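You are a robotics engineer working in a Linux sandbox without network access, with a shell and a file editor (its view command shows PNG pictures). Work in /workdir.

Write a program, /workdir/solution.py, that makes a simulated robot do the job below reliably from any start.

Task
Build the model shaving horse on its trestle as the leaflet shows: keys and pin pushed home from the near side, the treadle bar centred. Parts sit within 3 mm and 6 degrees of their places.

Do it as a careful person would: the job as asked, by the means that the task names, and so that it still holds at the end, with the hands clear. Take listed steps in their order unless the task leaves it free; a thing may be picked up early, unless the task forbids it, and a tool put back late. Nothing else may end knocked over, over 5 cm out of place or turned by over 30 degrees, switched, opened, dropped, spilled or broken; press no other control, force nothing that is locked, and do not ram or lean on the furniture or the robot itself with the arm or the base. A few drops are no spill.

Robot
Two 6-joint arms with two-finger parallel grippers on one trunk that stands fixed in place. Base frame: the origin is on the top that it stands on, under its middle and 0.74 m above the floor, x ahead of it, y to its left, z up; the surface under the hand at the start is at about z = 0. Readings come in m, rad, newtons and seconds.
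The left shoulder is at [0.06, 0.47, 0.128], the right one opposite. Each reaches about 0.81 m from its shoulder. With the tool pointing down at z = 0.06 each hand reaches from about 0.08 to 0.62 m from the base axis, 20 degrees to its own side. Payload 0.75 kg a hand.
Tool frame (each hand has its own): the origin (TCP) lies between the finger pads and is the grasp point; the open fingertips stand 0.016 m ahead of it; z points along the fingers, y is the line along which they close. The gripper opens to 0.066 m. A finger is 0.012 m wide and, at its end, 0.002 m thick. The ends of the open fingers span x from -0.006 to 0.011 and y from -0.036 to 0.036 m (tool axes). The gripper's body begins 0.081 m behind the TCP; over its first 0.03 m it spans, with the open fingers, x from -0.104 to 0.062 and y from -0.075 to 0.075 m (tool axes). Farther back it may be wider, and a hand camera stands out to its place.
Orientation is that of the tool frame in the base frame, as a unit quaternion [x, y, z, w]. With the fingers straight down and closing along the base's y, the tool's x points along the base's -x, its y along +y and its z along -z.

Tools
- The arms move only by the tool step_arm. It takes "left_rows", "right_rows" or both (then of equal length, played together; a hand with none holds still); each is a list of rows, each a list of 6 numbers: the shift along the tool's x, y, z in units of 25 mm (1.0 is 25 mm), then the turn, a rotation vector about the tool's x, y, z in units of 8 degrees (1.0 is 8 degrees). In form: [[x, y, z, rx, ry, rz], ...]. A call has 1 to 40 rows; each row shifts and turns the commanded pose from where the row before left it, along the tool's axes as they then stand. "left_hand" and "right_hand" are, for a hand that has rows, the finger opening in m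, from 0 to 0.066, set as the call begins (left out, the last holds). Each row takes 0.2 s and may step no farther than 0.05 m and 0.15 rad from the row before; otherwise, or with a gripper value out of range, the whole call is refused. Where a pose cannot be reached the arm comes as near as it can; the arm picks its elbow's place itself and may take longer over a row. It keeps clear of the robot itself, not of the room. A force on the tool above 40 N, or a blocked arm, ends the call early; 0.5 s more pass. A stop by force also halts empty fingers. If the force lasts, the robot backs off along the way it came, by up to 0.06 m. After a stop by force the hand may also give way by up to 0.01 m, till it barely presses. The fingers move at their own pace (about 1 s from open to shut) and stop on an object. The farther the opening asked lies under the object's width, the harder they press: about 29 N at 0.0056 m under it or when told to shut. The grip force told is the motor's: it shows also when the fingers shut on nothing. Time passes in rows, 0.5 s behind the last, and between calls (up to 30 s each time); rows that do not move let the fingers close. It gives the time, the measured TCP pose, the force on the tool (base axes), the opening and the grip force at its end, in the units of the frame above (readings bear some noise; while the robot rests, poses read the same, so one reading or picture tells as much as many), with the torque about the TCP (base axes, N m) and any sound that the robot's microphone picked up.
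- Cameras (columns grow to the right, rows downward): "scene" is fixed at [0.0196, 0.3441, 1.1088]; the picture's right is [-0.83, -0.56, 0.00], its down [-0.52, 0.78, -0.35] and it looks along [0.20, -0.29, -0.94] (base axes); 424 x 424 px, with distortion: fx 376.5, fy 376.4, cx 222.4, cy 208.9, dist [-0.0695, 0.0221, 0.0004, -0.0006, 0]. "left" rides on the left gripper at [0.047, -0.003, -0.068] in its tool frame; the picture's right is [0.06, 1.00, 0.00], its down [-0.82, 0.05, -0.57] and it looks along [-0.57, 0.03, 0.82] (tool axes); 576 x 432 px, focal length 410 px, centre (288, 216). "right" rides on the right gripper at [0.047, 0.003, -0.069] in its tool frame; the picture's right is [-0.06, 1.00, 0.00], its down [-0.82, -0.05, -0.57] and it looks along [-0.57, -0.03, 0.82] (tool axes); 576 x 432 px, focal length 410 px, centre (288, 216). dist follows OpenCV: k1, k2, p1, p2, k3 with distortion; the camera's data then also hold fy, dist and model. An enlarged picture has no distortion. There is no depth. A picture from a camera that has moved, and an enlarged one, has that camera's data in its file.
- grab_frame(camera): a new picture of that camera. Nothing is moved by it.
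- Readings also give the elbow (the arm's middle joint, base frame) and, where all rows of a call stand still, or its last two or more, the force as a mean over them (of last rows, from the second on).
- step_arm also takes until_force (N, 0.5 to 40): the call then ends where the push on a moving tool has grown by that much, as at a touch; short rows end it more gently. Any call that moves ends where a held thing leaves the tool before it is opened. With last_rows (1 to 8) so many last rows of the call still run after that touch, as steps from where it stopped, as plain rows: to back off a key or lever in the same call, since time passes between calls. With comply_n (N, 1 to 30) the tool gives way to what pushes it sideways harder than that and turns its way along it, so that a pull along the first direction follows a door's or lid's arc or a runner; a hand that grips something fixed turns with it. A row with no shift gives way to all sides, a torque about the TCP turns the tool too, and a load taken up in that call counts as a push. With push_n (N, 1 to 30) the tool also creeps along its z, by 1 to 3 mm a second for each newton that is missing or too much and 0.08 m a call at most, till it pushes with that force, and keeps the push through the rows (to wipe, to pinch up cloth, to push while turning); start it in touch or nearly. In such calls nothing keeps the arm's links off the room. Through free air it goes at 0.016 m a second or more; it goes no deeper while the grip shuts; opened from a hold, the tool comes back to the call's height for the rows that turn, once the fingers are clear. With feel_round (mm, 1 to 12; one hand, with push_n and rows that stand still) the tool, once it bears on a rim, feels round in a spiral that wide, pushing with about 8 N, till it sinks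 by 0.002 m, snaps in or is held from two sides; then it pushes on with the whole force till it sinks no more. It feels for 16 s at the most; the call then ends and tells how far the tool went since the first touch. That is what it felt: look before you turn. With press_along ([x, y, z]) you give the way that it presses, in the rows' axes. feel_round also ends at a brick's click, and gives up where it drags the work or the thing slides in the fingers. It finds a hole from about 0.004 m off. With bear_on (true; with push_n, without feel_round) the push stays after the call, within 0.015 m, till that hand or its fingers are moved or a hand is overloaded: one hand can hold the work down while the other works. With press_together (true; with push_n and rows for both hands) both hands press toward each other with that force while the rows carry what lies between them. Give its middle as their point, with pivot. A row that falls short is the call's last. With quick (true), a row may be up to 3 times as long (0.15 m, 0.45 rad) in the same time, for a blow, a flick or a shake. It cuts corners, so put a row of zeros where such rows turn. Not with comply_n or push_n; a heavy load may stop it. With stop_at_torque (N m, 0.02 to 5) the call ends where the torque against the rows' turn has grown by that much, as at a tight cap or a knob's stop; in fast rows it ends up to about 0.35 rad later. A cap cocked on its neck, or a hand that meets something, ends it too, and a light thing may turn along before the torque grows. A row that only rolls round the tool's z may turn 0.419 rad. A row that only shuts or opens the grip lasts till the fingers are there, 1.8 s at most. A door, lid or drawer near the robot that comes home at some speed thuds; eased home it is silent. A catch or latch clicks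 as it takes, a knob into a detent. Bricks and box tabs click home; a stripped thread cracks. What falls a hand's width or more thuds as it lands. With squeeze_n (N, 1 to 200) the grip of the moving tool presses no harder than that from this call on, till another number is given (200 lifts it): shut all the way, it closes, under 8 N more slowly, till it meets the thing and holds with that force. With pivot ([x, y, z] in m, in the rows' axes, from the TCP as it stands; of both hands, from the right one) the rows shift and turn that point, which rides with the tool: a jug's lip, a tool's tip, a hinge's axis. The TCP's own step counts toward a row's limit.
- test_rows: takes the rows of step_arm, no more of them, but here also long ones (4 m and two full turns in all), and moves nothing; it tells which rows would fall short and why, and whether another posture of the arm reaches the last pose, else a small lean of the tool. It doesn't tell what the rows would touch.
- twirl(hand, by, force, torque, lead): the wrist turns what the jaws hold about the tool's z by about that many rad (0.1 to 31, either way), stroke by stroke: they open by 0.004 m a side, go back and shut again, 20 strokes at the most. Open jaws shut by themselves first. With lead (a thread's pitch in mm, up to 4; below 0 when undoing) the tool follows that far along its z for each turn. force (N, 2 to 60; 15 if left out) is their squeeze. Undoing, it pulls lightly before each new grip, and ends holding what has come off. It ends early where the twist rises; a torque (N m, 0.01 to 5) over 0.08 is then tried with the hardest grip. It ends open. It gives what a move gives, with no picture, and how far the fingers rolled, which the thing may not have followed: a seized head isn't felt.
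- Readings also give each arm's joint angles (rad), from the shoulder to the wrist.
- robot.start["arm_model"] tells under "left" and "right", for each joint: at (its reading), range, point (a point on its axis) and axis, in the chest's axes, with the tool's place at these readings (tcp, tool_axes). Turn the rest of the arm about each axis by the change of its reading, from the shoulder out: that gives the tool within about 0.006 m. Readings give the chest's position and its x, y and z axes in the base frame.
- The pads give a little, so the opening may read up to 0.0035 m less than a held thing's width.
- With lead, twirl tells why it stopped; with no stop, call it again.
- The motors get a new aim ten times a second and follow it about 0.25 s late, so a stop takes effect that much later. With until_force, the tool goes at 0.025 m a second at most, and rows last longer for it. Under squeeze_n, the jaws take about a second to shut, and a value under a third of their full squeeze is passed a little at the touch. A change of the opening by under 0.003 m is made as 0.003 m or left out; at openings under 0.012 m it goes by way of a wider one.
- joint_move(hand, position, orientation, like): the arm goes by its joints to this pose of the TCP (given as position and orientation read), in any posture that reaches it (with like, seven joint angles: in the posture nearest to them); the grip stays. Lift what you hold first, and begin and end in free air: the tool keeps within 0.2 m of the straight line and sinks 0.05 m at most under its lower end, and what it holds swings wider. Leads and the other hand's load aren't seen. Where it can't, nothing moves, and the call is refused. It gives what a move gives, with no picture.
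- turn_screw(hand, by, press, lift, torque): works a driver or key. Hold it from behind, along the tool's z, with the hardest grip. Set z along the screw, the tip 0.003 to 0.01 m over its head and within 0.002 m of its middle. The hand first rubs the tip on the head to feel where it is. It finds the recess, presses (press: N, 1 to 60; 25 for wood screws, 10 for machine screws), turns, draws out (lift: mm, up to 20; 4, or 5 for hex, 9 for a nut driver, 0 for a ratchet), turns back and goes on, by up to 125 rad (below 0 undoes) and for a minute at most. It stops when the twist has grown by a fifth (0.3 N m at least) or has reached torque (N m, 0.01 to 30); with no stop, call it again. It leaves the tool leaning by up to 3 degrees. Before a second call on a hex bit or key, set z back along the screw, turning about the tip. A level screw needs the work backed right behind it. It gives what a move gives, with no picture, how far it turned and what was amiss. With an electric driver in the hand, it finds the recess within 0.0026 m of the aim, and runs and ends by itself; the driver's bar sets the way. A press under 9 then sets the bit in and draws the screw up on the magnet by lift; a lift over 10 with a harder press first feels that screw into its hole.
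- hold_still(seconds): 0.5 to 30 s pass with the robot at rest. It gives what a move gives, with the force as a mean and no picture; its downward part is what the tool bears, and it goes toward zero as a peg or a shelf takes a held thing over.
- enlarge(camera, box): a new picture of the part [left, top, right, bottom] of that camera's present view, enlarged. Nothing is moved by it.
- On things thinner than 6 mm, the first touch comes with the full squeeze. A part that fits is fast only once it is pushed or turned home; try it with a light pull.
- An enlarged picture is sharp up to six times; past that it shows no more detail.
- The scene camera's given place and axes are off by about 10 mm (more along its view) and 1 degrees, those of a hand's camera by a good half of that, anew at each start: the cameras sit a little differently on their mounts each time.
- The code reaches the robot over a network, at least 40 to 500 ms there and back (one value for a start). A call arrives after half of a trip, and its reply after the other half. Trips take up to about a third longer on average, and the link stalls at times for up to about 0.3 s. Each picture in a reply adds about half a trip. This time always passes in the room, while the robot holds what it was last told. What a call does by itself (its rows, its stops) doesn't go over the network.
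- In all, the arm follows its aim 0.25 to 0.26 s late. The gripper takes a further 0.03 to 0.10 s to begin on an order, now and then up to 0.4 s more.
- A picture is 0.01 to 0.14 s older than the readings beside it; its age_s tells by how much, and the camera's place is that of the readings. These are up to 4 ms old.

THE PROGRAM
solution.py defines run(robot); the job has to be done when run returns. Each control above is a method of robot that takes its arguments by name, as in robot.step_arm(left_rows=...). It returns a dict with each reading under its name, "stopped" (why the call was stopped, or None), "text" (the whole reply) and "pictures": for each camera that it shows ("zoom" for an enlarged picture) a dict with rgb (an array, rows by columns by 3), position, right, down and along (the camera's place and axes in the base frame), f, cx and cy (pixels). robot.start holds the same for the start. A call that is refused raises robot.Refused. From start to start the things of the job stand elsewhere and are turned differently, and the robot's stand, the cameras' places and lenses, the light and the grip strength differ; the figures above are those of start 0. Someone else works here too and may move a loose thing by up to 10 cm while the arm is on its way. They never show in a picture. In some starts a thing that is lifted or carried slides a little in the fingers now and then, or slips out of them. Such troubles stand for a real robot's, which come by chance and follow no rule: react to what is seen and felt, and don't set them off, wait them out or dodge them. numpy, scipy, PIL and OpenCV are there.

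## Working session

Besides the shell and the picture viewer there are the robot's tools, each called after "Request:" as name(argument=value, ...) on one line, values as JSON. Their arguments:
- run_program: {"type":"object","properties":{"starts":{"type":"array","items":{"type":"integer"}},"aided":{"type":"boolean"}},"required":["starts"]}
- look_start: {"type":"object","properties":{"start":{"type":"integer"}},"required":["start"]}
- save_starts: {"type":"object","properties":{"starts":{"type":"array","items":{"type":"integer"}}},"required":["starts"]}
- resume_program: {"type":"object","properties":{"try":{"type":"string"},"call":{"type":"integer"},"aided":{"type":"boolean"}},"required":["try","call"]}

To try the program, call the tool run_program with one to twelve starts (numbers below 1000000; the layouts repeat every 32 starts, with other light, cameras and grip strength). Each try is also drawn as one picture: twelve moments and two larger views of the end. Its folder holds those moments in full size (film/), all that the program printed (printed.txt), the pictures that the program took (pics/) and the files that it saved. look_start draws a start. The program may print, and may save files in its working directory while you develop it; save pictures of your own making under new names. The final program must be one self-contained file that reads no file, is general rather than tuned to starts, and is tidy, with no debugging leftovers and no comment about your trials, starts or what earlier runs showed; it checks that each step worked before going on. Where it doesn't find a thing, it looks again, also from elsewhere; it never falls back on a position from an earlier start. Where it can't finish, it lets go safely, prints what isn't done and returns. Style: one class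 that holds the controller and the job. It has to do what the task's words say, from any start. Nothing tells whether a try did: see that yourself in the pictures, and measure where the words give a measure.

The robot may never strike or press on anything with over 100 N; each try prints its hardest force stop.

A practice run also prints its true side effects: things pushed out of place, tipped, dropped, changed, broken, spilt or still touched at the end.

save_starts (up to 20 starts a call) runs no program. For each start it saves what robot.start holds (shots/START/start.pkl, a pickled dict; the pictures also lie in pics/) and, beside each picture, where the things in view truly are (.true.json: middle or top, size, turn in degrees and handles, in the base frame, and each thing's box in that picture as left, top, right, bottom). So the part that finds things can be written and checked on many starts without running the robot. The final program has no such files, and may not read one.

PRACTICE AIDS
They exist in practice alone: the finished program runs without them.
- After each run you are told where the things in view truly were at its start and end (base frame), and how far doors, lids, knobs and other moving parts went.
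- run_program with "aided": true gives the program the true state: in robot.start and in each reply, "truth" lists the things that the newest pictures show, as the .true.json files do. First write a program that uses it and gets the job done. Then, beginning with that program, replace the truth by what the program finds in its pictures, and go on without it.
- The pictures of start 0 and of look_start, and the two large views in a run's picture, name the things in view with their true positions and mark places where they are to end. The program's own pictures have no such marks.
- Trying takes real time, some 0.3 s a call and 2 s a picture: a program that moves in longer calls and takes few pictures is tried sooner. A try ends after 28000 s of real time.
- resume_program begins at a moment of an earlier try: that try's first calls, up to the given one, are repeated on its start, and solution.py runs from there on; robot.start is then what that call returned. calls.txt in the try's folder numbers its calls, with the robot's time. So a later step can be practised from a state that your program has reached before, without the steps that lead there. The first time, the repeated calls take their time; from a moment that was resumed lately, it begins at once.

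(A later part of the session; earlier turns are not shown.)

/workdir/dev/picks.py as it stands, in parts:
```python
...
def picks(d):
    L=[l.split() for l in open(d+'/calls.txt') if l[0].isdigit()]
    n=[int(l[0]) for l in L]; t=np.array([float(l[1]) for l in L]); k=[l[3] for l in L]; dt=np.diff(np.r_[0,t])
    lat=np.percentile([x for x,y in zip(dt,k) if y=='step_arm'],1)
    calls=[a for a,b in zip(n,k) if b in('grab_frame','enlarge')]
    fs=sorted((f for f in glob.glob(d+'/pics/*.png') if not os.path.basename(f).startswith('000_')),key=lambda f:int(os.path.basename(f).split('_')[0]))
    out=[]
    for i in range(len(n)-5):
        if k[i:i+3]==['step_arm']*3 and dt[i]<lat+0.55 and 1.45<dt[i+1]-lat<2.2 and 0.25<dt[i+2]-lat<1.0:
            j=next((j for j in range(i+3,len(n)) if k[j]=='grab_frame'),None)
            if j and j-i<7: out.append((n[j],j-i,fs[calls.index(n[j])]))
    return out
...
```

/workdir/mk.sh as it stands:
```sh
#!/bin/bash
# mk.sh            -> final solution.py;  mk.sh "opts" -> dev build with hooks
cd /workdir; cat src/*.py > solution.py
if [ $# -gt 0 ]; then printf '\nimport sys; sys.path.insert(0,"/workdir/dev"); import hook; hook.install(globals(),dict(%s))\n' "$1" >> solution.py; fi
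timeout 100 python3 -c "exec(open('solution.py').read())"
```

View /tmp/m.png

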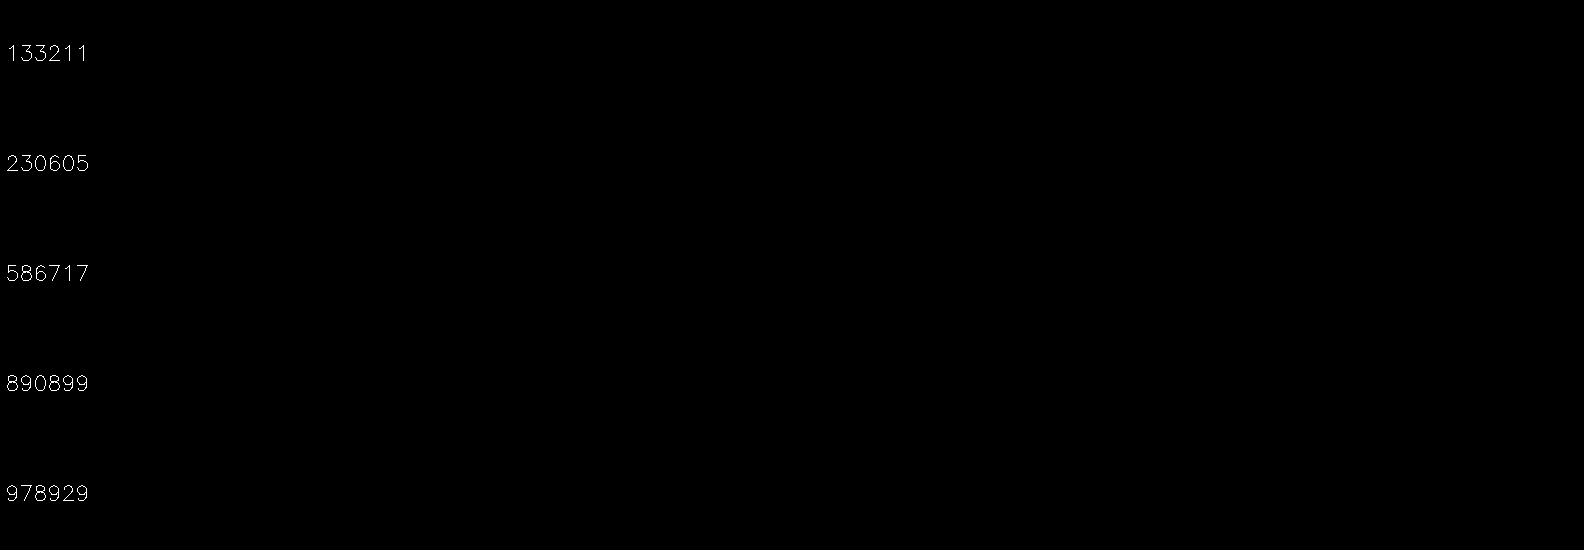

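```bash
cd /workdir && for a in 1178 1211; do awk -v a=$a '$1>=a && $1<=a+12{printf "%d %.1f %s | ", $1, $2-p, $4} {p=$2}' runs/049_start281/calls.txt; echo; done; grep -E "< pick" runs/049_start281/log.txt | sed -E 's/^\[([0-9]+).*/\1/' | while read a; do awk -v a=$a '$1>=a-5 && $1<=a{printf "%.1f %s | ", $2-p, substr($4,1,4)} {p=$2}' runs/049_start281/calls.txt; echo; done | head -12
```

```text
1178 2.1 step_arm | 1179 0.2 grab_frame | 1180 2.0 step_arm | 1181 2.3 step_arm | 1182 1.8 step_arm | 1183 2.3 step_arm | 1184 0.9 step_arm | 1185 3.4 step_arm | 1186 1.3 step_arm | 1187 2.7 step_arm | 1188 0.3 grab_frame | 1189 7.0 joint_move | 1190 6.1 step_arm | 
1211 2.4 step_arm | 1212 0.2 grab_frame | 1213 2.1 step_arm | 1214 2.4 step_arm | 1215 0.9 step_arm | 1216 3.3 step_arm | 1217 1.4 step_arm | 1218 2.7 step_arm | 1219 0.2 grab_frame | 1220 2.4 joint_move | 1221 5.4 step_arm | 1222 5.1 step_arm | 1223 3.7 joint_move | 
2.4 step | 2.3 step | 2.1 step | 0.2 grab | 1.2 step | 2.5 step | 
2.4 step | 0.9 step | 3.3 step | 1.4 step | 2.8 step | 0.2 grab | 
3.1 step | 2.3 step | 2.1 step | 0.2 grab | 1.2 step | 2.7 step | 
2.4 step | 0.9 step | 3.5 step | 1.4 step | 2.8 step | 0.2 grab | 
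2.3 step | 1.0 step | 3.3 step | 1.3 step | 2.9 step | 0.2 grab | 
2.3 step | 0.9 step | 3.4 step | 1.3 step | 2.7 step | 0.3 grab | 
2.3 step | 0.9 step | 3.4 step | 1.3 step | 2.9 step | 0.2 grab | 
2.3 step | 1.0 step | 3.1 step | 1.3 step | 2.8 step | 0.2 grab | 
2.3 step | 1.0 step | 3.3 step | 1.4 step | 2.7 step | 0.2 grab | 
2.4 step | 0.9 step | 3.6 step | 1.3 step | 2.7 step | 0.3 grab | 
2.4 step | 0.9 step | 3.3 step | 1.4 step | 2.7 step | 0.2 grab | 
2.6 step | 2.4 step | 0.9 step | 3.5 step | 1.4 step | 0.2 grab | 
```

```bash
cd /workdir && sed -i 's/and dt\[i\]<lat+0.55 and 1.45<dt\[i+1\]-lat<2.2 and 0.25<dt\[i+2\]-lat<1.0/and dt[i]<lat+0.5 and 1.7<dt[i+1]-lat<3.6 and 0.25<dt[i+2]-lat<0.95/' dev/picks.py && python3 dev/picks.py 050_start{133211,230605,586717,890899,978929} | cut -c1-330
```

```text
050_start133211 21 [(118, 4), (195, 4), (257, 4), (324, 4), (358, 4), (447, 4), (482, 4), (565, 4), (666, 4), (780, 3), (823, 4), (936, 3), (976, 3), (1014, 3), (1060, 4), (1112, 4), (1178, 4), (1217, 4), (1320, 4), (1386, 4), (1422, 4)]
050_start230605 21 [(122, 4), (195, 4), (304, 4), (374, 4), (407, 4), (509, 4), (541, 4), (628, 4), (712, 4), (740, 4), (821, 4), (900, 3), (939, 3), (979, 4), (1008, 4), (1071, 4), (1104, 4), (1188, 4), (1249, 4), (1282, 4), (1395, 3)]
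050_start586717 20 [(159, 4), (216, 4), (274, 4), (336, 4), (370, 4), (456, 4), (488, 4), (574, 4), (678, 4), (706, 4), (779, 4), (879, 4), (939, 3), (996, 3), (1036, 4), (1095, 4), (1123, 4), (1154, 4), (1241, 4), (1298, 4)]
050_start890899 19 [(118, 4), (182, 4), (244, 4), (283, 4), (360, 4), (428, 4), (462, 4), (558, 4), (591, 4), (677, 4), (762, 4), (881, 4), (951, 3), (999, 4), (1032, 4), (1097, 4), (1131, 4), (1218, 4), (1279, 4)]
050_start978929 20 [(120, 4), (201, 4), (269, 4), (342, 4), (373, 4), (456, 4), (492, 4), (587, 4), (676, 4), (705, 4), (736, 4), (820, 4), (883, 3), (933, 4), (962, 4), (1027, 4), (1059, 4), (1144, 4), (1205, 4), (1235, 4)]
```

View /tmp/m.png

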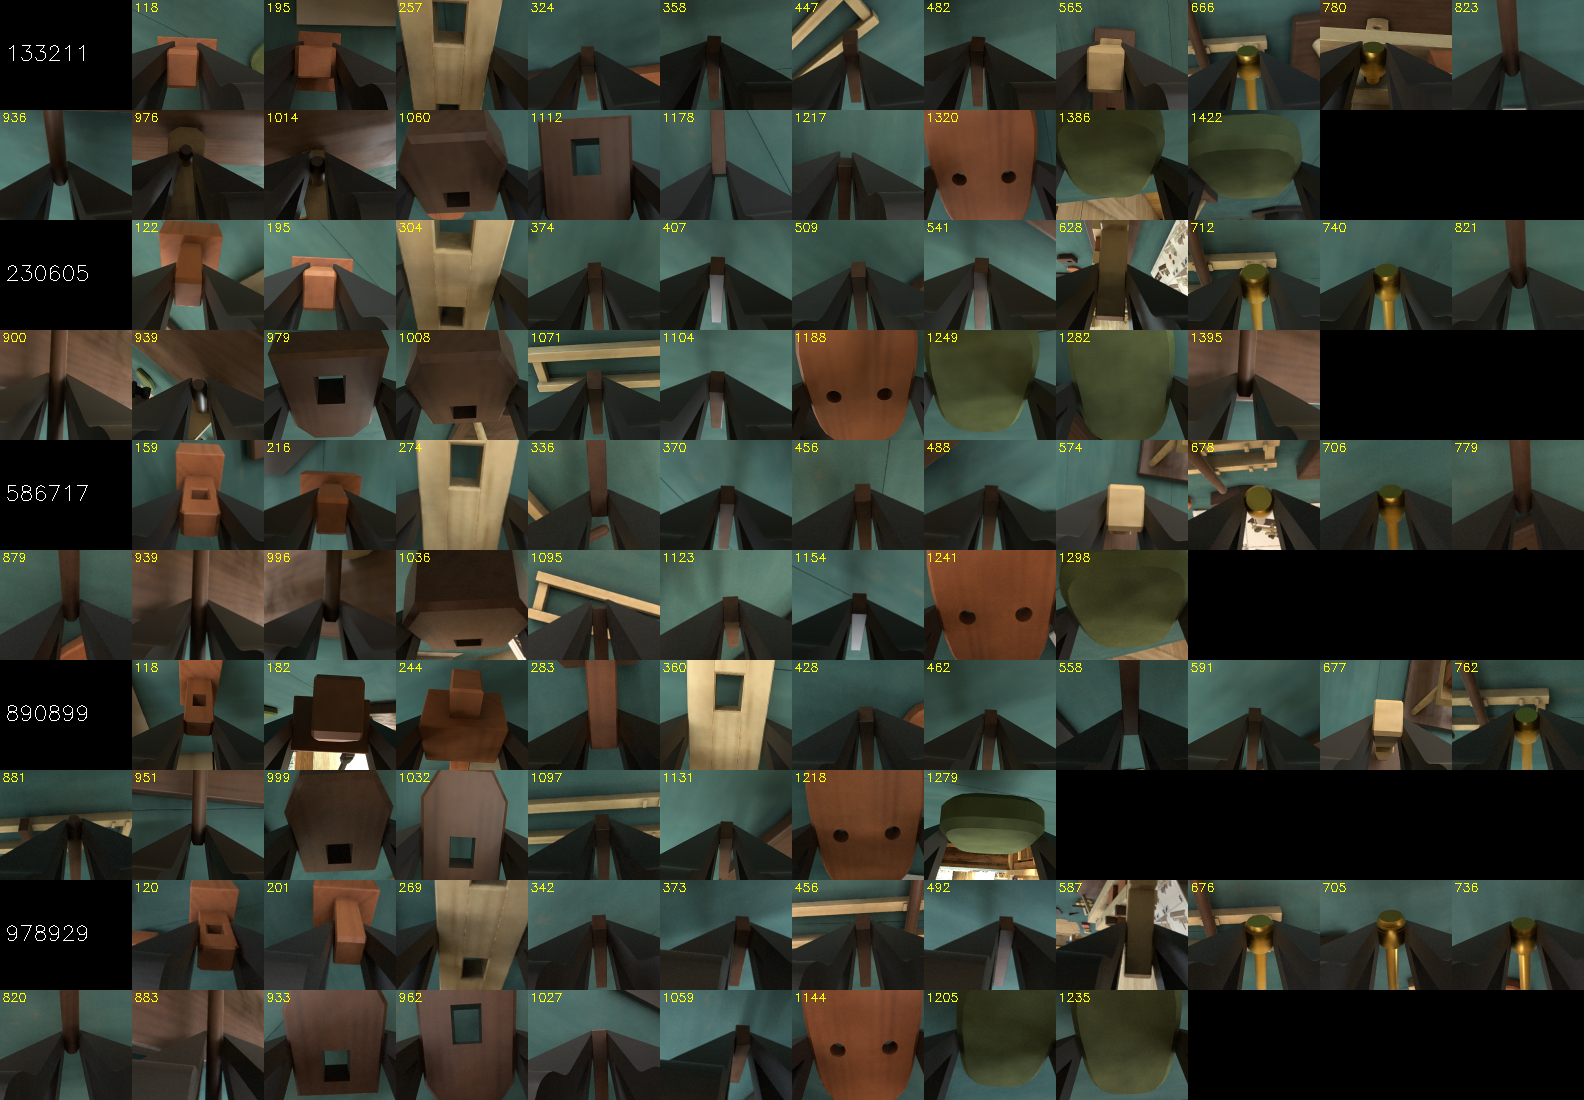

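```bash
cd /workdir && rm -f /tmp/kill /tmp/stop; ./mk.sh "tmax=4500,fails=9" && tail -2 solution.py
```

```text
import sys; sys.path.insert(0,"/workdir/dev"); import hook; hook.install(globals(),dict(tmax=4500,fails=9))
```

Request:
run_program(starts=[351,346,344,350,338,324,348,323,331,334,336,341], aided=true)

```text
start 351: the program ran to its end; ended at 3286 s after 1522 calls; force stops 0; side effects: none; picture: runs/051_start351/film.png
truly, at the start (base frame, m): model trestle middle [0.421, 0.037, 0.064], turned 79.0 degrees; cherry riser middle [0.219, 0.333, 0.045], turned 49.0 degrees; cherry riser middle [0.573, 0.27, 0.045], turned 39.0 degrees; slotted bridge middle [0.328, 0.41, 0.01], turned -82.0 degrees; maple lever middle [0.439, 0.304, 0.105], turned -83.0 degrees; walnut horse head middle [0.397, -0.26, 0.011], turned -159.0 degrees; brass pivot pin middle [0.197, -0.106, 0.016], turned -88.0 degrees; walnut treadle bar middle [0.202, -0.148, 0.016], turned -88.0 degrees; tapered walnut key middle [0.334, -0.397, 0.005], turned 126.0 degrees; tapered walnut key middle [0.452, -0.467, 0.005], turned 61.0 degrees; cherry seat board middle [0.438, -0.356, 0.007], turned -89.0 degrees; green leather seat pad middle [0.261, 0.039, 0.008], turned 8.0 degrees; pin rest middle [0.203, -0.19, 0.007], turned -88.0 degrees; slotted block middle [0.432, 0.364, 0.012], turned -83.0 degrees; leaflet middle [0.647, -0.175, 0.133], turned -90.0 degrees
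truly, at the end (base frame, m): model trestle middle [0.421, 0.037, 0.064], turned 79.0 degrees; cherry riser middle [0.402, -0.055, 0.136], turned 78.0 degrees; cherry riser middle [0.39, -0.114, 0.137], turned 79.0 degrees; slotted bridge middle [0.407, -0.031, 0.147], turned 78.0 degrees; maple lever middle [0.415, 0.006, 0.116], turned 78.0 degrees; walnut horse head middle [0.416, 0.014, 0.179], turned 78.0 degrees; brass pivot pin middle [0.418, 0.003, 0.146], turned 78.0 degrees; walnut treadle bar middle [0.415, 0.011, 0.044], turned -102.0 degrees; tapered walnut key middle [0.403, -0.055, 0.162], turned 79.0 degrees; tapered walnut key middle [0.413, 0.0, 0.194], turned -104.0 degrees; tapered walnut key middle [0.389, -0.114, 0.163], turned 79.0 degrees; cherry seat board middle [0.447, 0.165, 0.114], turned -102.0 degrees; green leather seat pad middle [0.447, 0.165, 0.129], turned 78.0 degrees; slotted block middle [0.432, 0.364, 0.012], turned -83.0 degrees; pin rest middle [0.203, -0.19, 0.007], turned -88.0 degrees; paint carton middle [0.319, -0.655, 0.01], turned -86.0 degrees
truly, parts that move: tan card box left front ear turns from 90 (shut) to 0 (open) degrees: -0 at the start, -0 to -0 on the way, -0 at the end; tan card box inner wall turns from 90 (shut) to 0 (open) degrees: -0 at the start, -0 to -0 on the way, -0 at the end
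The shaving horse is built.

start 346: the program ran to its end; ended at 2875 s after 1367 calls; force stops 0; side effects: none; picture: runs/051_start346/film.png
truly, at the start (base frame, m): model trestle middle [0.363, -0.01, 0.064], turned 81.0 degrees; cherry riser middle [0.547, 0.361, 0.045], turned 154.0 degrees; cherry riser middle [0.139, 0.14, 0.045], turned 164.0 degrees; slotted bridge middle [0.221, 0.36, 0.01], turned -98.0 degrees; maple lever middle [0.388, 0.31, 0.105], turned -90.0 degrees; walnut horse head middle [0.133, -0.128, 0.011], turned -20.0 degrees; brass pivot pin middle [0.294, -0.262, 0.016], turned -93.0 degrees; walnut treadle bar middle [0.295, -0.305, 0.016], turned -93.0 degrees; tapered walnut key middle [0.384, -0.29, 0.005], turned 160.0 degrees; tapered walnut key middle [0.434, -0.372, 0.005], turned 84.0 degrees; tapered walnut key middle [0.409, -0.434, 0.005], turned -56.0 degrees; cherry seat board middle [0.293, -0.53, 0.007], turned -132.0 degrees; green leather seat pad middle [0.187, -0.019, 0.008], turned -8.0 degrees; pin rest middle [0.293, -0.346, 0.007], turned -93.0 degrees; leaflet middle [0.58, -0.267, 0.133], turned -89.0 degrees; slotted block middle [0.388, 0.37, 0.012], turned -90.0 degrees
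truly, at the end (base frame, m): model trestle middle [0.363, -0.01, 0.064], turned 81.0 degrees; cherry riser middle [0.347, -0.103, 0.136], turned 81.0 degrees; cherry riser middle [0.338, -0.162, 0.137], turned 81.0 degrees; slotted bridge middle [0.351, -0.078, 0.147], turned 81.0 degrees; maple lever middle [0.358, -0.043, 0.116], turned 81.0 degrees; walnut horse head middle [0.359, -0.031, 0.179], turned 81.0 degrees; brass pivot pin middle [0.361, -0.044, 0.146], turned 80.0 degrees; walnut treadle bar middle [0.357, -0.042, 0.044], turned 81.0 degrees; tapered walnut key middle [0.348, -0.103, 0.162], turned 79.0 degrees; tapered walnut key middle [0.358, -0.044, 0.194], turned 79.0 degrees; tapered walnut key middle [0.337, -0.162, 0.163], turned 81.0 degrees; cherry seat board middle [0.384, 0.118, 0.114], turned -99.0 degrees; green leather seat pad middle [0.383, 0.118, 0.129], turned 81.0 degrees; slotted block middle [0.388, 0.371, 0.012], turned -90.0 degrees; pin rest middle [0.293, -0.347, 0.007], turned -93.0 degrees; leaflet middle [0.58, -0.267, 0.133], turned -89.0 degrees
truly, parts that move: tan card box left front ear turns from 90 (shut) to 0 (open) degrees: -0 at the start, -0 to -0 on the way, -0 at the end; tan card box inner wall turns from 90 (shut) to 0 (open) degrees: -0 at the start, -0 to -0 on the way, -0 at the end
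The shaving horse is built.

start 344: the program ran to its end; ended at 5647 s after 2456 calls; force stops 1, the hardest at 41 N; side effects: none; picture: runs/051_start344/film.png
truly, at the start (base frame, m): model trestle middle [0.29, 0.052, 0.064], turned -93.0 degrees; cherry riser middle [0.123, 0.343, 0.045], turned -35.0 degrees; cherry riser middle [0.487, 0.09, 0.045], turned -101.0 degrees; slotted bridge middle [0.537, 0.365, 0.01], turned -98.0 degrees; maple lever middle [0.34, 0.337, 0.105], turned -90.0 degrees; walnut horse head middle [0.357, -0.331, 0.011], turned -139.0 degrees; brass pivot pin middle [0.197, -0.198, 0.016], turned -75.0 degrees; walnut treadle bar middle [0.211, -0.238, 0.016], turned -75.0 degrees; tapered walnut key middle [0.222, -0.279, 0.017], turned -75.0 degrees; tapered walnut key middle [0.227, -0.319, 0.005], turned 19.0 degrees; cherry seat board middle [0.085, -0.248, 0.007], turned 21.0 degrees; green leather seat pad middle [0.152, 0.102, 0.008], turned -42.0 degrees; pin rest middle [0.222, -0.279, 0.007], turned -75.0 degrees; slotted block middle [0.34, 0.397, 0.012], turned -90.0 degrees; leaflet middle [0.534, -0.243, 0.133], turned -87.0 degrees
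truly, at the end (base frame, m): model trestle middle [0.29, 0.052, 0.064], turned -93.0 degrees; cherry riser middle [0.295, 0.146, 0.136], turned -93.0 degrees; cherry riser middle [0.298, 0.206, 0.137], turned -93.0 degrees; slotted bridge middle [0.294, 0.121, 0.147], turned -93.0 degrees; maple lever middle [0.292, 0.086, 0.116], turned -93.0 degrees; walnut horse head middle [0.292, 0.072, 0.178], turned -93.0 degrees; brass pivot pin middle [0.288, 0.086, 0.146], turned -92.0 degrees; walnut treadle bar middle [0.292, 0.087, 0.044], turned -92.0 degrees; tapered walnut key middle [0.299, 0.205, 0.163], turned -92.0 degrees; tapered walnut key middle [0.293, 0.084, 0.194], turned -93.0 degrees; tapered walnut key middle [0.296, 0.145, 0.162], turned -92.0 degrees; cherry seat board middle [0.284, -0.078, 0.114], turned 87.0 degrees; green leather seat pad middle [0.285, -0.078, 0.129], turned 87.0 degrees; slotted block middle [0.339, 0.397, 0.012], turned -91.0 degrees; leaflet middle [0.534, -0.243, 0.133], turned -87.0 degrees; pin rest middle [0.214, -0.28, 0.007], turned -79.0 degrees
truly, parts that move: tan card box inner wall turns from 90 (shut) to 0 (open) degrees: -0 at the start, -0 to -0 on the way, -0 at the end; tan card box left front ear turns from 90 (shut) to 0 (open) degrees: -0 at the start, -0 to -0 on the way, -0 at the end; tan card box wall top turns from 90 (shut) to 0 (open) degrees: -0 at the start, -0 to -0 on the way, -0 at the end
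The shaving horse is built.

start 350: the program ran to its end; ended at 3494 s after 1660 calls; force stops 0; side effects: none; picture: runs/051_start350/film.png
truly, at the start (base frame, m): model trestle middle [0.309, -0.029, 0.064], turned -88.0 degrees; cherry riser middle [0.455, 0.19, 0.045], turned -161.0 degrees; cherry riser middle [0.529, 0.219, 0.045], turned -60.0 degrees; maple lever middle [0.383, 0.308, 0.105], turned -83.0 degrees; walnut horse head middle [0.037, -0.112, 0.011], turned 74.0 degrees; brass pivot pin middle [0.279, -0.271, 0.016], turned -90.0 degrees; walnut treadle bar middle [0.282, -0.313, 0.016], turned -90.0 degrees; tapered walnut key middle [0.39, -0.335, 0.005], turned -18.0 degrees; tapered walnut key middle [0.22, -0.384, 0.005], turned 13.0 degrees; tapered walnut key middle [0.289, -0.505, 0.005], turned -128.0 degrees; cherry seat board middle [0.45, -0.524, 0.007], turned 148.0 degrees; green leather seat pad middle [0.13, 0.183, 0.008], turned -169.0 degrees; leaflet middle [0.566, -0.207, 0.133], turned -86.0 degrees; pin rest middle [0.282, -0.355, 0.007], turned -90.0 degrees; slotted block middle [0.375, 0.367, 0.012], turned -83.0 degrees
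truly, at the end (base frame, m): model trestle middle [0.309, -0.029, 0.064], turned -88.0 degrees; cherry riser middle [0.304, 0.125, 0.137], turned -88.0 degrees; cherry riser middle [0.306, 0.065, 0.136], turned -88.0 degrees; slotted bridge middle [0.307, 0.04, 0.147], turned -88.0 degrees; maple lever middle [0.308, 0.005, 0.116], turned -88.0 degrees; walnut horse head middle [0.308, -0.008, 0.178], turned -88.0 degrees; brass pivot pin middle [0.304, 0.005, 0.146], turned -88.0 degrees; walnut treadle bar middle [0.307, 0.005, 0.044], turned 92.0 degrees; tapered walnut key middle [0.309, 0.005, 0.194], turned -89.0 degrees; tapered walnut key middle [0.307, 0.065, 0.162], turned -88.0 degrees; cherry seat board middle [0.314, -0.159, 0.114], turned 92.0 degrees; green leather seat pad middle [0.313, -0.159, 0.129], turned 92.0 degrees; slotted block middle [0.375, 0.367, 0.012], turned -83.0 degrees; pin rest middle [0.282, -0.354, 0.007], turned -90.0 degrees; leaflet middle [0.566, -0.207, 0.133], turned -86.0 degrees
truly, parts that move: tan card box inner wall turns from 90 (shut) to 0 (open) degrees: -0 at the start, -0 to -0 on the way, -0 at the end; tan card box wall top turns from 90 (shut) to 0 (open) degrees: -0 at the start, -0 to -0 on the way, -0 at the end; tan card box left front ear turns from 90 (shut) to 0 (open) degrees: -0 at the start, -0 to -0 on the way, -0 at the end
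The shaving horse is built.

start 338: the program ran to its end; ended at 2571 s after 1224 calls; force stops 0; side effects: none; picture: runs/051_start338/film.png
truly, at the start (base frame, m): model trestle middle [0.37, 0.039, 0.064], turned -88.0 degrees; cherry riser middle [0.438, 0.574, 0.045], turned -108.0 degrees; cherry riser middle [0.172, 0.214, 0.045], turned 141.0 degrees; slotted bridge middle [0.334, 0.388, 0.01], turned -158.0 degrees; maple lever middle [0.539, 0.292, 0.105], turned -108.0 degrees; walnut horse head middle [0.461, -0.349, 0.011], turned 33.0 degrees; brass pivot pin middle [0.349, -0.204, 0.016], turned -91.0 degrees; walnut treadle bar middle [0.352, -0.247, 0.016], turned -91.0 degrees; tapered walnut key middle [0.351, -0.289, 0.017], turned -91.0 degrees; tapered walnut key middle [0.376, -0.367, 0.015], turned 75.0 degrees; tapered walnut key middle [0.276, -0.468, 0.005], turned -122.0 degrees; cherry seat board middle [0.143, -0.299, 0.007], turned 137.0 degrees; green leather seat pad middle [0.231, 0.124, 0.008], turned 39.0 degrees; pin rest middle [0.351, -0.289, 0.007], turned -91.0 degrees; slotted block middle [0.557, 0.349, 0.012], turned -108.0 degrees; leaflet middle [0.622, -0.117, 0.133], turned -92.0 degrees
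truly, at the end (base frame, m): model trestle middle [0.37, 0.039, 0.064], turned -88.0 degrees; cherry riser middle [0.365, 0.193, 0.137], turned -88.0 degrees; cherry riser middle [0.367, 0.133, 0.136], turned -88.0 degrees; slotted bridge middle [0.368, 0.108, 0.147], turned -88.0 degrees; maple lever middle [0.369, 0.073, 0.116], turned -88.0 degrees; walnut horse head middle [0.37, 0.06, 0.178], turned -88.0 degrees; brass pivot pin middle [0.365, 0.073, 0.146], turned -88.0 degrees; walnut treadle bar middle [0.368, 0.073, 0.044], turned 92.0 degrees; tapered walnut key middle [0.37, 0.072, 0.194], turned -88.0 degrees; tapered walnut key middle [0.367, 0.133, 0.162], turned -88.0 degrees; tapered walnut key middle [0.366, 0.193, 0.163], turned -88.0 degrees; cherry seat board middle [0.374, -0.091, 0.114], turned 92.0 degrees; green leather seat pad middle [0.374, -0.091, 0.129], turned -88.0 degrees; pin rest middle [0.351, -0.289, 0.007], turned -91.0 degrees; slotted block middle [0.557, 0.349, 0.012], turned -108.0 degrees; paint carton middle [0.319, -0.655, 0.01], turned -86.0 degrees
truly, parts that move: tan card box inner wall turns from 90 (shut) to 0 (open) degrees: -0 at the start, -0 to -0 on the way, -0 at the end
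The shaving horse is built.

start 324: the program ran to its end; ended at 3014 s after 1431 calls; force stops 1, the hardest at 40 N; side effects: none; picture: runs/051_start324/film.png
truly, at the start (base frame, m): model trestle middle [0.352, 0.024, 0.064], turned -99.0 degrees; cherry riser middle [0.65, 0.325, 0.015], turned -148.0 degrees; cherry riser middle [0.62, 0.449, 0.045], turned 14.0 degrees; slotted bridge middle [0.4, 0.367, 0.01], turned -74.0 degrees; maple lever middle [0.584, 0.208, 0.105], turned -58.0 degrees; walnut horse head middle [0.19, -0.075, 0.011], turned -129.0 degrees; brass pivot pin middle [0.329, -0.221, 0.016], turned -90.0 degrees; walnut treadle bar middle [0.332, -0.263, 0.016], turned -90.0 degrees; tapered walnut key middle [0.389, -0.311, 0.005], turned -14.0 degrees; tapered walnut key middle [0.434, -0.392, 0.005], turned 29.0 degrees; tapered walnut key middle [0.175, -0.391, 0.005], turned 32.0 degrees; cherry seat board middle [0.47, -0.292, 0.007], turned -89.0 degrees; green leather seat pad middle [0.197, 0.374, 0.008], turned 59.0 degrees; pin rest middle [0.332, -0.305, 0.007], turned -90.0 degrees; leaflet middle [0.638, -0.165, 0.133], turned -90.0 degrees; slotted block middle [0.553, 0.259, 0.012], turned -58.0 degrees
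truly, at the end (base frame, m): model trestle middle [0.352, 0.024, 0.064], turned -99.0 degrees; cherry riser middle [0.367, 0.117, 0.136], turned -99.0 degrees; cherry riser middle [0.376, 0.176, 0.137], turned -99.0 degrees; slotted bridge middle [0.363, 0.092, 0.147], turned -99.0 degrees; maple lever middle [0.357, 0.058, 0.116], turned -99.0 degrees; walnut horse head middle [0.355, 0.045, 0.178], turned -99.0 degrees; brass pivot pin middle [0.353, 0.058, 0.146], turned -99.0 degrees; walnut treadle bar middle [0.358, 0.058, 0.044], turned -99.0 degrees; tapered walnut key middle [0.365, 0.117, 0.162], turned -99.0 degrees; tapered walnut key middle [0.377, 0.176, 0.163], turned -99.0 degrees; tapered walnut key middle [0.358, 0.057, 0.194], turned -100.0 degrees; cherry seat board middle [0.332, -0.104, 0.114], turned -99.0 degrees; green leather seat pad middle [0.331, -0.104, 0.129], turned 81.0 degrees; pin rest middle [0.332, -0.305, 0.007], turned -90.0 degrees; slotted block middle [0.553, 0.259, 0.012], turned -58.0 degrees; paint carton middle [0.319, -0.655, 0.01], turned -86.0 degrees
truly, parts that move: tan card box inner wall turns from 90 (shut) to 0 (open) degrees: -0 at the start, -0 to -0 on the way, -0 at the end; tan card box left front ear turns from 90 (shut) to 0 (open) degrees: -0 at the start, -0 to -0 on the way, -0 at the end; tan card box wall top turns from 90 (shut) to 0 (open) degrees: -0 at the start, -0 to -0 on the way, -0 at the end; tan card box front wall turns from 90 (shut) to 0 (open) degrees: -0 at the start, -0 to -0 on the way, -0 at the end
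The shaving horse is built.

start 348: the program ran to its end; ended at 2996 s after 1421 calls; force stops 1, the hardest at 42 N; side effects: none; picture: runs/051_start348/film.png
truly, at the start (base frame, m): model trestle middle [0.321, -0.028, 0.064], turned -89.0 degrees; cherry riser middle [0.597, 0.123, 0.045], turned 11.0 degrees; cherry riser middle [0.495, 0.425, 0.045], turned -2.0 degrees; slotted bridge middle [0.086, 0.212, 0.01], turned -84.0 degrees; maple lever middle [0.318, 0.293, 0.105], turned -118.0 degrees; walnut horse head middle [0.443, -0.211, 0.011], turned -68.0 degrees; brass pivot pin middle [0.264, -0.27, 0.016], turned -90.0 degrees; walnut treadle bar middle [0.267, -0.312, 0.016], turned -90.0 degrees; tapered walnut key middle [0.267, -0.354, 0.017], turned -90.0 degrees; tapered walnut key middle [0.267, -0.396, 0.017], turned -90.0 degrees; tapered walnut key middle [0.391, -0.513, 0.005], turned -13.0 degrees; cherry seat board middle [0.409, -0.342, 0.007], turned 32.0 degrees; green leather seat pad middle [0.165, -0.02, 0.008], turned -144.0 degrees; pin rest middle [0.267, -0.354, 0.007], turned -90.0 degrees; leaflet middle [0.593, -0.203, 0.133], turned -89.0 degrees; slotted block middle [0.345, 0.346, 0.012], turned -118.0 degrees
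truly, at the end (base frame, m): model trestle middle [0.321, -0.028, 0.064], turned -89.0 degrees; cherry riser middle [0.319, 0.067, 0.136], turned -90.0 degrees; cherry riser middle [0.319, 0.126, 0.138], turned -89.0 degrees; slotted bridge middle [0.32, 0.041, 0.147], turned -89.0 degrees; maple lever middle [0.32, 0.006, 0.116], turned -89.0 degrees; walnut horse head middle [0.321, -0.007, 0.178], turned -89.0 degrees; brass pivot pin middle [0.317, 0.006, 0.146], turned -89.0 degrees; walnut treadle bar middle [0.321, 0.006, 0.044], turned 91.0 degrees; tapered walnut key middle [0.32, 0.126, 0.163], turned -89.0 degrees; tapered walnut key middle [0.321, 0.006, 0.194], turned -89.0 degrees; tapered walnut key middle [0.318, 0.066, 0.162], turned -89.0 degrees; cherry seat board middle [0.323, -0.158, 0.114], turned -89.0 degrees; green leather seat pad middle [0.323, -0.158, 0.129], turned -89.0 degrees; slotted block middle [0.345, 0.346, 0.012], turned -118.0 degrees; pin rest middle [0.266, -0.354, 0.007], turned -90.0 degrees; leaflet middle [0.593, -0.203, 0.133], turned -89.0 degrees
truly, parts that move: tan card box inner wall turns from 90 (shut) to 0 (open) degrees: -0 at the start, -0 to -0 on the way, -0 at the end; tan card box left front ear turns from 90 (shut) to 0 (open) degrees: -0 at the start, -0 to -0 on the way, -0 at the end
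The shaving horse is built.

start 323: the program ran to its end; ended at 2889 s after 1318 calls; force stops 0; side effects: none; picture: runs/051_start323/film.png
truly, at the start (base frame, m): model trestle middle [0.342, 0.025, 0.064], turned -84.0 degrees; cherry riser middle [0.474, 0.131, 0.045], turned 76.0 degrees; cherry riser middle [0.615, 0.489, 0.045], turned -120.0 degrees; slotted bridge middle [0.362, 0.381, 0.01], turned -96.0 degrees; maple lever middle [0.447, 0.31, 0.105], turned -90.0 degrees; walnut horse head middle [0.466, -0.236, 0.011], turned 19.0 degrees; brass pivot pin middle [0.346, -0.237, 0.016], turned -91.0 degrees; walnut treadle bar middle [0.348, -0.279, 0.016], turned -91.0 degrees; tapered walnut key middle [0.347, -0.321, 0.017], turned -91.0 degrees; tapered walnut key middle [0.187, -0.346, 0.005], turned 54.0 degrees; tapered walnut key middle [0.455, -0.498, 0.005], turned 89.0 degrees; cherry seat board middle [0.454, -0.371, 0.007], turned -137.0 degrees; green leather seat pad middle [0.232, 0.323, 0.008], turned -16.0 degrees; pin rest middle [0.347, -0.321, 0.007], turned -91.0 degrees; slotted block middle [0.447, 0.37, 0.012], turned -90.0 degrees; leaflet middle [0.637, -0.144, 0.133], turned -91.0 degrees
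truly, at the end (base frame, m): model trestle middle [0.342, 0.025, 0.064], turned -84.0 degrees; cherry riser middle [0.326, 0.178, 0.137], turned -84.0 degrees; cherry riser middle [0.332, 0.119, 0.136], turned -84.0 degrees; slotted bridge middle [0.335, 0.094, 0.147], turned -84.0 degrees; maple lever middle [0.339, 0.059, 0.116], turned -84.0 degrees; walnut horse head middle [0.341, 0.046, 0.178], turned -84.0 degrees; brass pivot pin middle [0.335, 0.059, 0.146], turned -84.0 degrees; walnut treadle bar middle [0.338, 0.06, 0.044], turned 96.0 degrees; tapered walnut key middle [0.327, 0.178, 0.163], turned -84.0 degrees; tapered walnut key middle [0.34, 0.059, 0.194], turned -85.0 degrees; tapered walnut key middle [0.333, 0.118, 0.162], turned -84.0 degrees; cherry seat board middle [0.356, -0.105, 0.114], turned 96.0 degrees; green leather seat pad middle [0.356, -0.105, 0.129], turned 96.0 degrees; pin rest middle [0.347, -0.321, 0.007], turned -91.0 degrees; slotted block middle [0.447, 0.37, 0.012], turned -90.0 degrees; paint carton middle [0.319, -0.655, 0.01], turned -86.0 degrees
truly, parts that move: tan card box left front ear turns from 90 (shut) to 0 (open) degrees: -0 at the start, -0 to -0 on the way, -0 at the end; tan card box inner wall turns from 90 (shut) to 0 (open) degrees: -0 at the start, -0 to -0 on the way, -0 at the end; tan card box wall top turns from 90 (shut) to 0 (open) degrees: -0 at the start, -0 to -0 on the way, -0 at the end
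The shaving horse is built.

start 331: the program did not end by itself; ended at 221 s after 94 calls; force stops 0; side effects: none; picture: runs/051_start331/film.png
truly, at the start (base frame, m): model trestle middle [0.403, 0.051, 0.064], turned -89.0 degrees; cherry riser middle [0.415, 0.419, 0.045], turned 96.0 degrees; cherry riser middle [0.578, 0.186, 0.045], turned -141.0 degrees; slotted bridge middle [0.188, 0.344, 0.01], turned 80.0 degrees; maple lever middle [0.55, 0.322, 0.105], turned -70.0 degrees; walnut horse head middle [0.208, -0.369, 0.011], turned 131.0 degrees; brass pivot pin middle [0.372, -0.204, 0.016], turned -100.0 degrees; walnut treadle bar middle [0.368, -0.246, 0.016], turned -100.0 degrees; tapered walnut key middle [0.361, -0.288, 0.017], turned -100.0 degrees; tapered walnut key middle [0.227, -0.274, 0.005], turned -174.0 degrees; cherry seat board middle [0.571, -0.43, 0.007], turned 175.0 degrees; green leather seat pad middle [0.271, 0.131, 0.008], turned -126.0 degrees; pin rest middle [0.361, -0.288, 0.007], turned -100.0 degrees; leaflet middle [0.608, -0.136, 0.133], turned -97.0 degrees; slotted block middle [0.529, 0.378, 0.012], turned -70.0 degrees
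truly, at the end (base frame, m): model trestle middle [0.403, 0.051, 0.064], turned -89.0 degrees; cherry riser middle [0.578, 0.186, 0.045], turned -141.0 degrees; slotted bridge middle [0.188, 0.344, 0.01], turned 80.0 degrees; maple lever middle [0.55, 0.322, 0.105], turned -70.0 degrees; walnut horse head middle [0.208, -0.369, 0.011], turned 131.0 degrees; brass pivot pin middle [0.372, -0.204, 0.016], turned -100.0 degrees; walnut treadle bar middle [0.368, -0.246, 0.016], turned -100.0 degrees; tapered walnut key middle [0.361, -0.288, 0.017], turned -100.0 degrees; tapered walnut key middle [0.227, -0.274, 0.005], turned -174.0 degrees; tapered walnut key middle [0.313, -0.426, 0.005], turned -46.0 degrees; cherry seat board middle [0.571, -0.43, 0.007], turned 175.0 degrees; green leather seat pad middle [0.271, 0.131, 0.008], turned -126.0 degrees; pin rest middle [0.361, -0.288, 0.007], turned -100.0 degrees; slotted block middle [0.529, 0.378, 0.012], turned -70.0 degrees; leaflet middle [0.608, -0.136, 0.133], turned -97.0 degrees
truly, parts that move: tan card box inner wall turns from 90 (shut) to 0 (open) degrees: -0 at the start, -0 to -0 on the way, -0 at the end

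start 334: the program ran to its end; ended at 3290 s after 1554 calls; force stops 0; side effects: none; picture: runs/051_start334/film.png
truly, at the start (base frame, m): model trestle middle [0.386, -0.013, 0.064], turned -87.0 degrees; cherry riser middle [0.296, 0.261, 0.045], turned 73.0 degrees; cherry riser middle [0.453, 0.484, 0.045], turned -157.0 degrees; slotted bridge middle [0.267, 0.408, 0.01], turned -152.0 degrees; maple lever middle [0.555, 0.205, 0.105], turned -93.0 degrees; walnut horse head middle [0.195, -0.184, 0.011], turned 142.0 degrees; brass pivot pin middle [0.355, -0.257, 0.016], turned -87.0 degrees; walnut treadle bar middle [0.36, -0.299, 0.016], turned -87.0 degrees; tapered walnut key middle [0.362, -0.341, 0.017], turned -87.0 degrees; tapered walnut key middle [0.215, -0.423, 0.005], turned -157.0 degrees; tapered walnut key middle [0.264, -0.508, 0.005], turned 22.0 degrees; cherry seat board middle [0.453, -0.413, 0.007], turned -81.0 degrees; green leather seat pad middle [0.166, -0.031, 0.008], turned -84.0 degrees; pin rest middle [0.362, -0.341, 0.007], turned -87.0 degrees; slotted block middle [0.559, 0.265, 0.012], turned -93.0 degrees; leaflet middle [0.629, -0.231, 0.133], turned -90.0 degrees
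truly, at the end (base frame, m): model trestle middle [0.386, -0.013, 0.064], turned -87.0 degrees; cherry riser middle [0.381, 0.082, 0.136], turned -88.0 degrees; cherry riser middle [0.378, 0.142, 0.137], turned -87.0 degrees; slotted bridge middle [0.383, 0.056, 0.147], turned -87.0 degrees; maple lever middle [0.384, 0.022, 0.116], turned -87.0 degrees; walnut horse head middle [0.385, 0.008, 0.178], turned -87.0 degrees; brass pivot pin middle [0.381, 0.021, 0.146], turned -87.0 degrees; walnut treadle bar middle [0.386, 0.023, 0.044], turned 93.0 degrees; tapered walnut key middle [0.38, 0.081, 0.162], turned -86.0 degrees; tapered walnut key middle [0.385, 0.021, 0.194], turned -88.0 degrees; tapered walnut key middle [0.379, 0.141, 0.163], turned -87.0 degrees; cherry seat board middle [0.393, -0.143, 0.114], turned -87.0 degrees; green leather seat pad middle [0.393, -0.142, 0.129], turned 93.0 degrees; pin rest middle [0.361, -0.343, 0.007], turned -87.0 degrees; leaflet middle [0.629, -0.231, 0.133], turned -90.0 degrees; slotted block middle [0.558, 0.265, 0.012], turned -94.0 degrees
truly, parts that move: tan card box inner wall turns from 90 (shut) to 0 (open) degrees: -0 at the start, -0 to -0 on the way, -0 at the end; tan card box wall top turns from 90 (shut) to 0 (open) degrees: -0 at the start, -0 to -0 on the way, -0 at the end; tan card box left front ear turns from 90 (shut) to 0 (open) degrees: -0 at the start, -0 to -0 on the way, -0 at the end
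The shaving horse is built.

start 336: the program did not end by itself; ended at 216 s after 95 calls; force stops 0; side effects: none; picture: runs/051_start336/film.png
truly, at the start (base frame, m): model trestle middle [0.241, 0.021, 0.064], turned -89.0 degrees; cherry riser middle [0.452, 0.329, 0.045], turned 35.0 degrees; cherry riser middle [0.209, 0.414, 0.045], turned 65.0 degrees; slotted bridge middle [0.488, 0.154, 0.01], turned -89.0 degrees; maple lever middle [0.322, 0.281, 0.105], turned -82.0 degrees; walnut horse head middle [0.306, -0.348, 0.011], turned -76.0 degrees; brass pivot pin middle [0.214, -0.218, 0.016], turned -87.0 degrees; walnut treadle bar middle [0.22, -0.259, 0.016], turned -87.0 degrees; tapered walnut key middle [0.225, -0.343, 0.017], turned -87.0 degrees; tapered walnut key middle [0.342, -0.445, 0.005], turned -150.0 degrees; cherry seat board middle [0.211, -0.512, 0.007], turned 7.0 degrees; green leather seat pad middle [0.093, 0.174, 0.008], turned -115.0 degrees; leaflet middle [0.512, -0.231, 0.133], turned -82.0 degrees; pin rest middle [0.222, -0.301, 0.007], turned -87.0 degrees; slotted block middle [0.314, 0.34, 0.012], turned -82.0 degrees
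truly, at the end (base frame, m): model trestle middle [0.241, 0.021, 0.064], turned -89.0 degrees; cherry riser middle [0.452, 0.329, 0.045], turned 35.0 degrees; cherry riser middle [0.209, 0.414, 0.045], turned 65.0 degrees; slotted bridge middle [0.488, 0.154, 0.01], turned -89.0 degrees; maple lever middle [0.322, 0.281, 0.105], turned -82.0 degrees; walnut horse head middle [0.306, -0.348, 0.011], turned -76.0 degrees; brass pivot pin middle [0.214, -0.218, 0.016], turned -87.0 degrees; walnut treadle bar middle [0.22, -0.259, 0.016], turned -87.0 degrees; tapered walnut key middle [0.075, -0.256, 0.005], turned -9.0 degrees; tapered walnut key middle [0.225, -0.343, 0.017], turned -87.0 degrees; tapered walnut key middle [0.342, -0.445, 0.005], turned -150.0 degrees; cherry seat board middle [0.211, -0.512, 0.007], turned 7.0 degrees; green leather seat pad middle [0.093, 0.174, 0.008], turned -115.0 degrees; slotted block middle [0.314, 0.34, 0.012], turned -82.0 degrees; leaflet middle [0.512, -0.231, 0.133], turned -82.0 degrees; pin rest middle [0.222, -0.301, 0.007], turned -87.0 degrees
truly, parts that move: tan card box inner wall turns from 90 (shut) to 0 (open) degrees: -0 at the start, -0 to -0 on the way, -0 at the end

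start 341: the program ran to its end; ended at 2752 s after 1220 calls; force stops 0; side effects: none; picture: runs/051_start341/film.png
truly, at the start (base frame, m): model trestle middle [0.358, -0.024, 0.064], turned -100.0 degrees; cherry riser middle [0.182, 0.253, 0.045], turned 86.0 degrees; cherry riser middle [0.59, 0.218, 0.045], turned -4.0 degrees; slotted bridge middle [0.292, 0.448, 0.01], turned -155.0 degrees; maple lever middle [0.462, 0.278, 0.105], turned -87.0 degrees; walnut horse head middle [0.139, -0.341, 0.011], turned -107.0 degrees; brass pivot pin middle [0.329, -0.271, 0.016], turned -90.0 degrees; walnut treadle bar middle [0.332, -0.313, 0.016], turned -90.0 degrees; tapered walnut key middle [0.332, -0.355, 0.017], turned -90.0 degrees; tapered walnut key middle [0.449, -0.446, 0.005], turned -139.0 degrees; tapered walnut key middle [0.231, -0.487, 0.005], turned -27.0 degrees; cherry seat board middle [0.426, -0.555, 0.007], turned 177.0 degrees; green leather seat pad middle [0.173, 0.071, 0.008], turned 85.0 degrees; pin rest middle [0.332, -0.355, 0.007], turned -90.0 degrees; leaflet middle [0.599, -0.223, 0.133], turned -94.0 degrees; slotted block middle [0.459, 0.338, 0.012], turned -87.0 degrees
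truly, at the end (base frame, m): model trestle middle [0.358, -0.024, 0.064], turned -100.0 degrees; cherry riser middle [0.384, 0.129, 0.137], turned -100.0 degrees; cherry riser middle [0.374, 0.07, 0.136], turned -100.0 degrees; slotted bridge middle [0.37, 0.044, 0.147], turned -100.0 degrees; maple lever middle [0.364, 0.01, 0.116], turned -100.0 degrees; walnut horse head middle [0.362, -0.003, 0.178], turned -100.0 degrees; brass pivot pin middle [0.36, 0.011, 0.146], turned -100.0 degrees; walnut treadle bar middle [0.363, 0.01, 0.044], turned 80.0 degrees; tapered walnut key middle [0.373, 0.069, 0.162], turned -101.0 degrees; tapered walnut key middle [0.385, 0.128, 0.163], turned -100.0 degrees; tapered walnut key middle [0.364, 0.01, 0.194], turned -101.0 degrees; cherry seat board middle [0.337, -0.151, 0.114], turned 81.0 degrees; green leather seat pad middle [0.337, -0.152, 0.129], turned 80.0 degrees; pin rest middle [0.332, -0.355, 0.007], turned -90.0 degrees; slotted block middle [0.458, 0.338, 0.012], turned -87.0 degrees; leaflet middle [0.599, -0.223, 0.133], turned -94.0 degrees
truly, parts that move: tan card box inner wall turns from 90 (shut) to 0 (open) degrees: -0 at the start, -0 to -0 on the way, -0 at the end; tan card box wall top turns from 90 (shut) to 0 (open) degrees: -0 at the start, -0 to -0 on the way, -0 at the end; tan card box left front ear turns from 90 (shut) to 0 (open) degrees: -0 at the start, -0 to -0 on the way, -0 at the end
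The shaving horse is built.
```

```bash
cd /workdir && cp dev/solution_050.py solution.py
```

```text
(no output)
```

```bash
cd /workdir && tail -3 runs/051_start331/log.txt runs/051_start336/log.txt | cut -c1-200; cat runs/051_start331/printed.txt | tail -5; free -m; dmesg 2>/dev/null | tail -5; cat /sys/fs/cgroup/memory.events /sys/fs/cgroup/memory.max /sys/fs/cgroup/memory.peak 2>/dev/null; grep -E "checkpoint|check |STOP|TEXT" runs/051_start351/log.txt | sed -E 's/ +/ /g' | cut -c1-120 | tail -42
```

```text
               total        used        free      shared  buff/cache   available
Mem:            3984         437        2902          13         940        3547
Swap:              0           0           0
[518 1114s] === checkpoint 518 lever
[553 1181s] === checkpoint 553 lever
[639 1346s] - check lever:built@[41.2 0.6 1.8] depth -0.2 
[640 1347s] === checkpoint 640 pin
[705 1465s] - check pin:started@[44.2 -0.1 14.5] depth 26.2 
[706 1466s] === checkpoint 706 pin
[755 1595s] - check pin:built@[41.4 0.4 14.6] depth 0.2 
[756 1596s] === checkpoint 756 treadle bar
[792 1648s] === checkpoint 792 treadle bar
[885 1823s] - check treadle bar:built@[41.4 1.3 4.4] depth 0.6 
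[886 1824s] === checkpoint 886 head
[979 1977s] - check head:built@[41.4 1.5 16.8] depth 0.0 
[980 1978s] === checkpoint 980 key
[1012 2017s] === checkpoint 1012 key
[1049 2059s] === checkpoint 1049 key
[1080 2099s] === checkpoint 1080 key
[1111 2135s] === checkpoint 1111 key
[1144 2175s] === checkpoint 1144 key
[1175 2214s] === checkpoint 1175 key
[1238 2327s] - check key:started@[42.6 -0.2 19.4] depth 16.0 
[1239 2328s] === checkpoint 1239 key
[1262 2351s] - check key:built@[41. 0.3 19.3] depth 0.2 
[1263 2352s] === checkpoint 1263 seat
[1291 2401s] === checkpoint 1291 seat
[1360 2507s] - check seat:built@[44.6 16.5 10.7] depth 0.6 
[1361 2508s] === checkpoint 1361 pad
[1378 2524s] === checkpoint 1378 pad
[1448 2618s] - check pad:built@[44.7 16.6 12.1] depth 0.4 
[1454 2625s] - check key:started@[ 39.2 -11.3 16.2] depth 5.8 (7s)
[1457 2628s] - check key:built@[40.1 -5.4 16.1] depth 1.3 
[1460 2631s] - check pin:built@[41.7 0.4 14.6] depth 0.7 
[1465 2639s] - check treadle bar:built@[41.4 1.2 4.3] depth 0.4 (7s)
[1469 2646s] - check key:built@[41.2 0.1 19.4] depth 0.5 (7s)
[1474 2654s] - check pad:built@[44.7 16.6 12.1] depth 0.3 (7s)
[1475 2654s] === checkpoint 1475 key
[1497 2676s] - check key:built@[ 38.7 -11.2 16.2] depth -0.1 
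[1500 2680s] - check key:built@[ 38.7 -11.2 16.1] depth 0.1 
[1503 2684s] - check key:built@[40.1 -5.4 16.1] depth 1.6 
[1506 2687s] - check pin:built@[41.7 0.4 14.6] depth 0.7 
[1511 2695s] - check treadle bar:built@[41.4 1.1 4.3] depth 0.4 (7s)
[1515 2702s] - check key:built@[41.2 0.1 19.3] depth 0.5 (8s)
[1520 2710s] - check pad:built@[44.7 16.6 12.1] depth 0.5 (8s)tail: option used in invalid context -- 3
```

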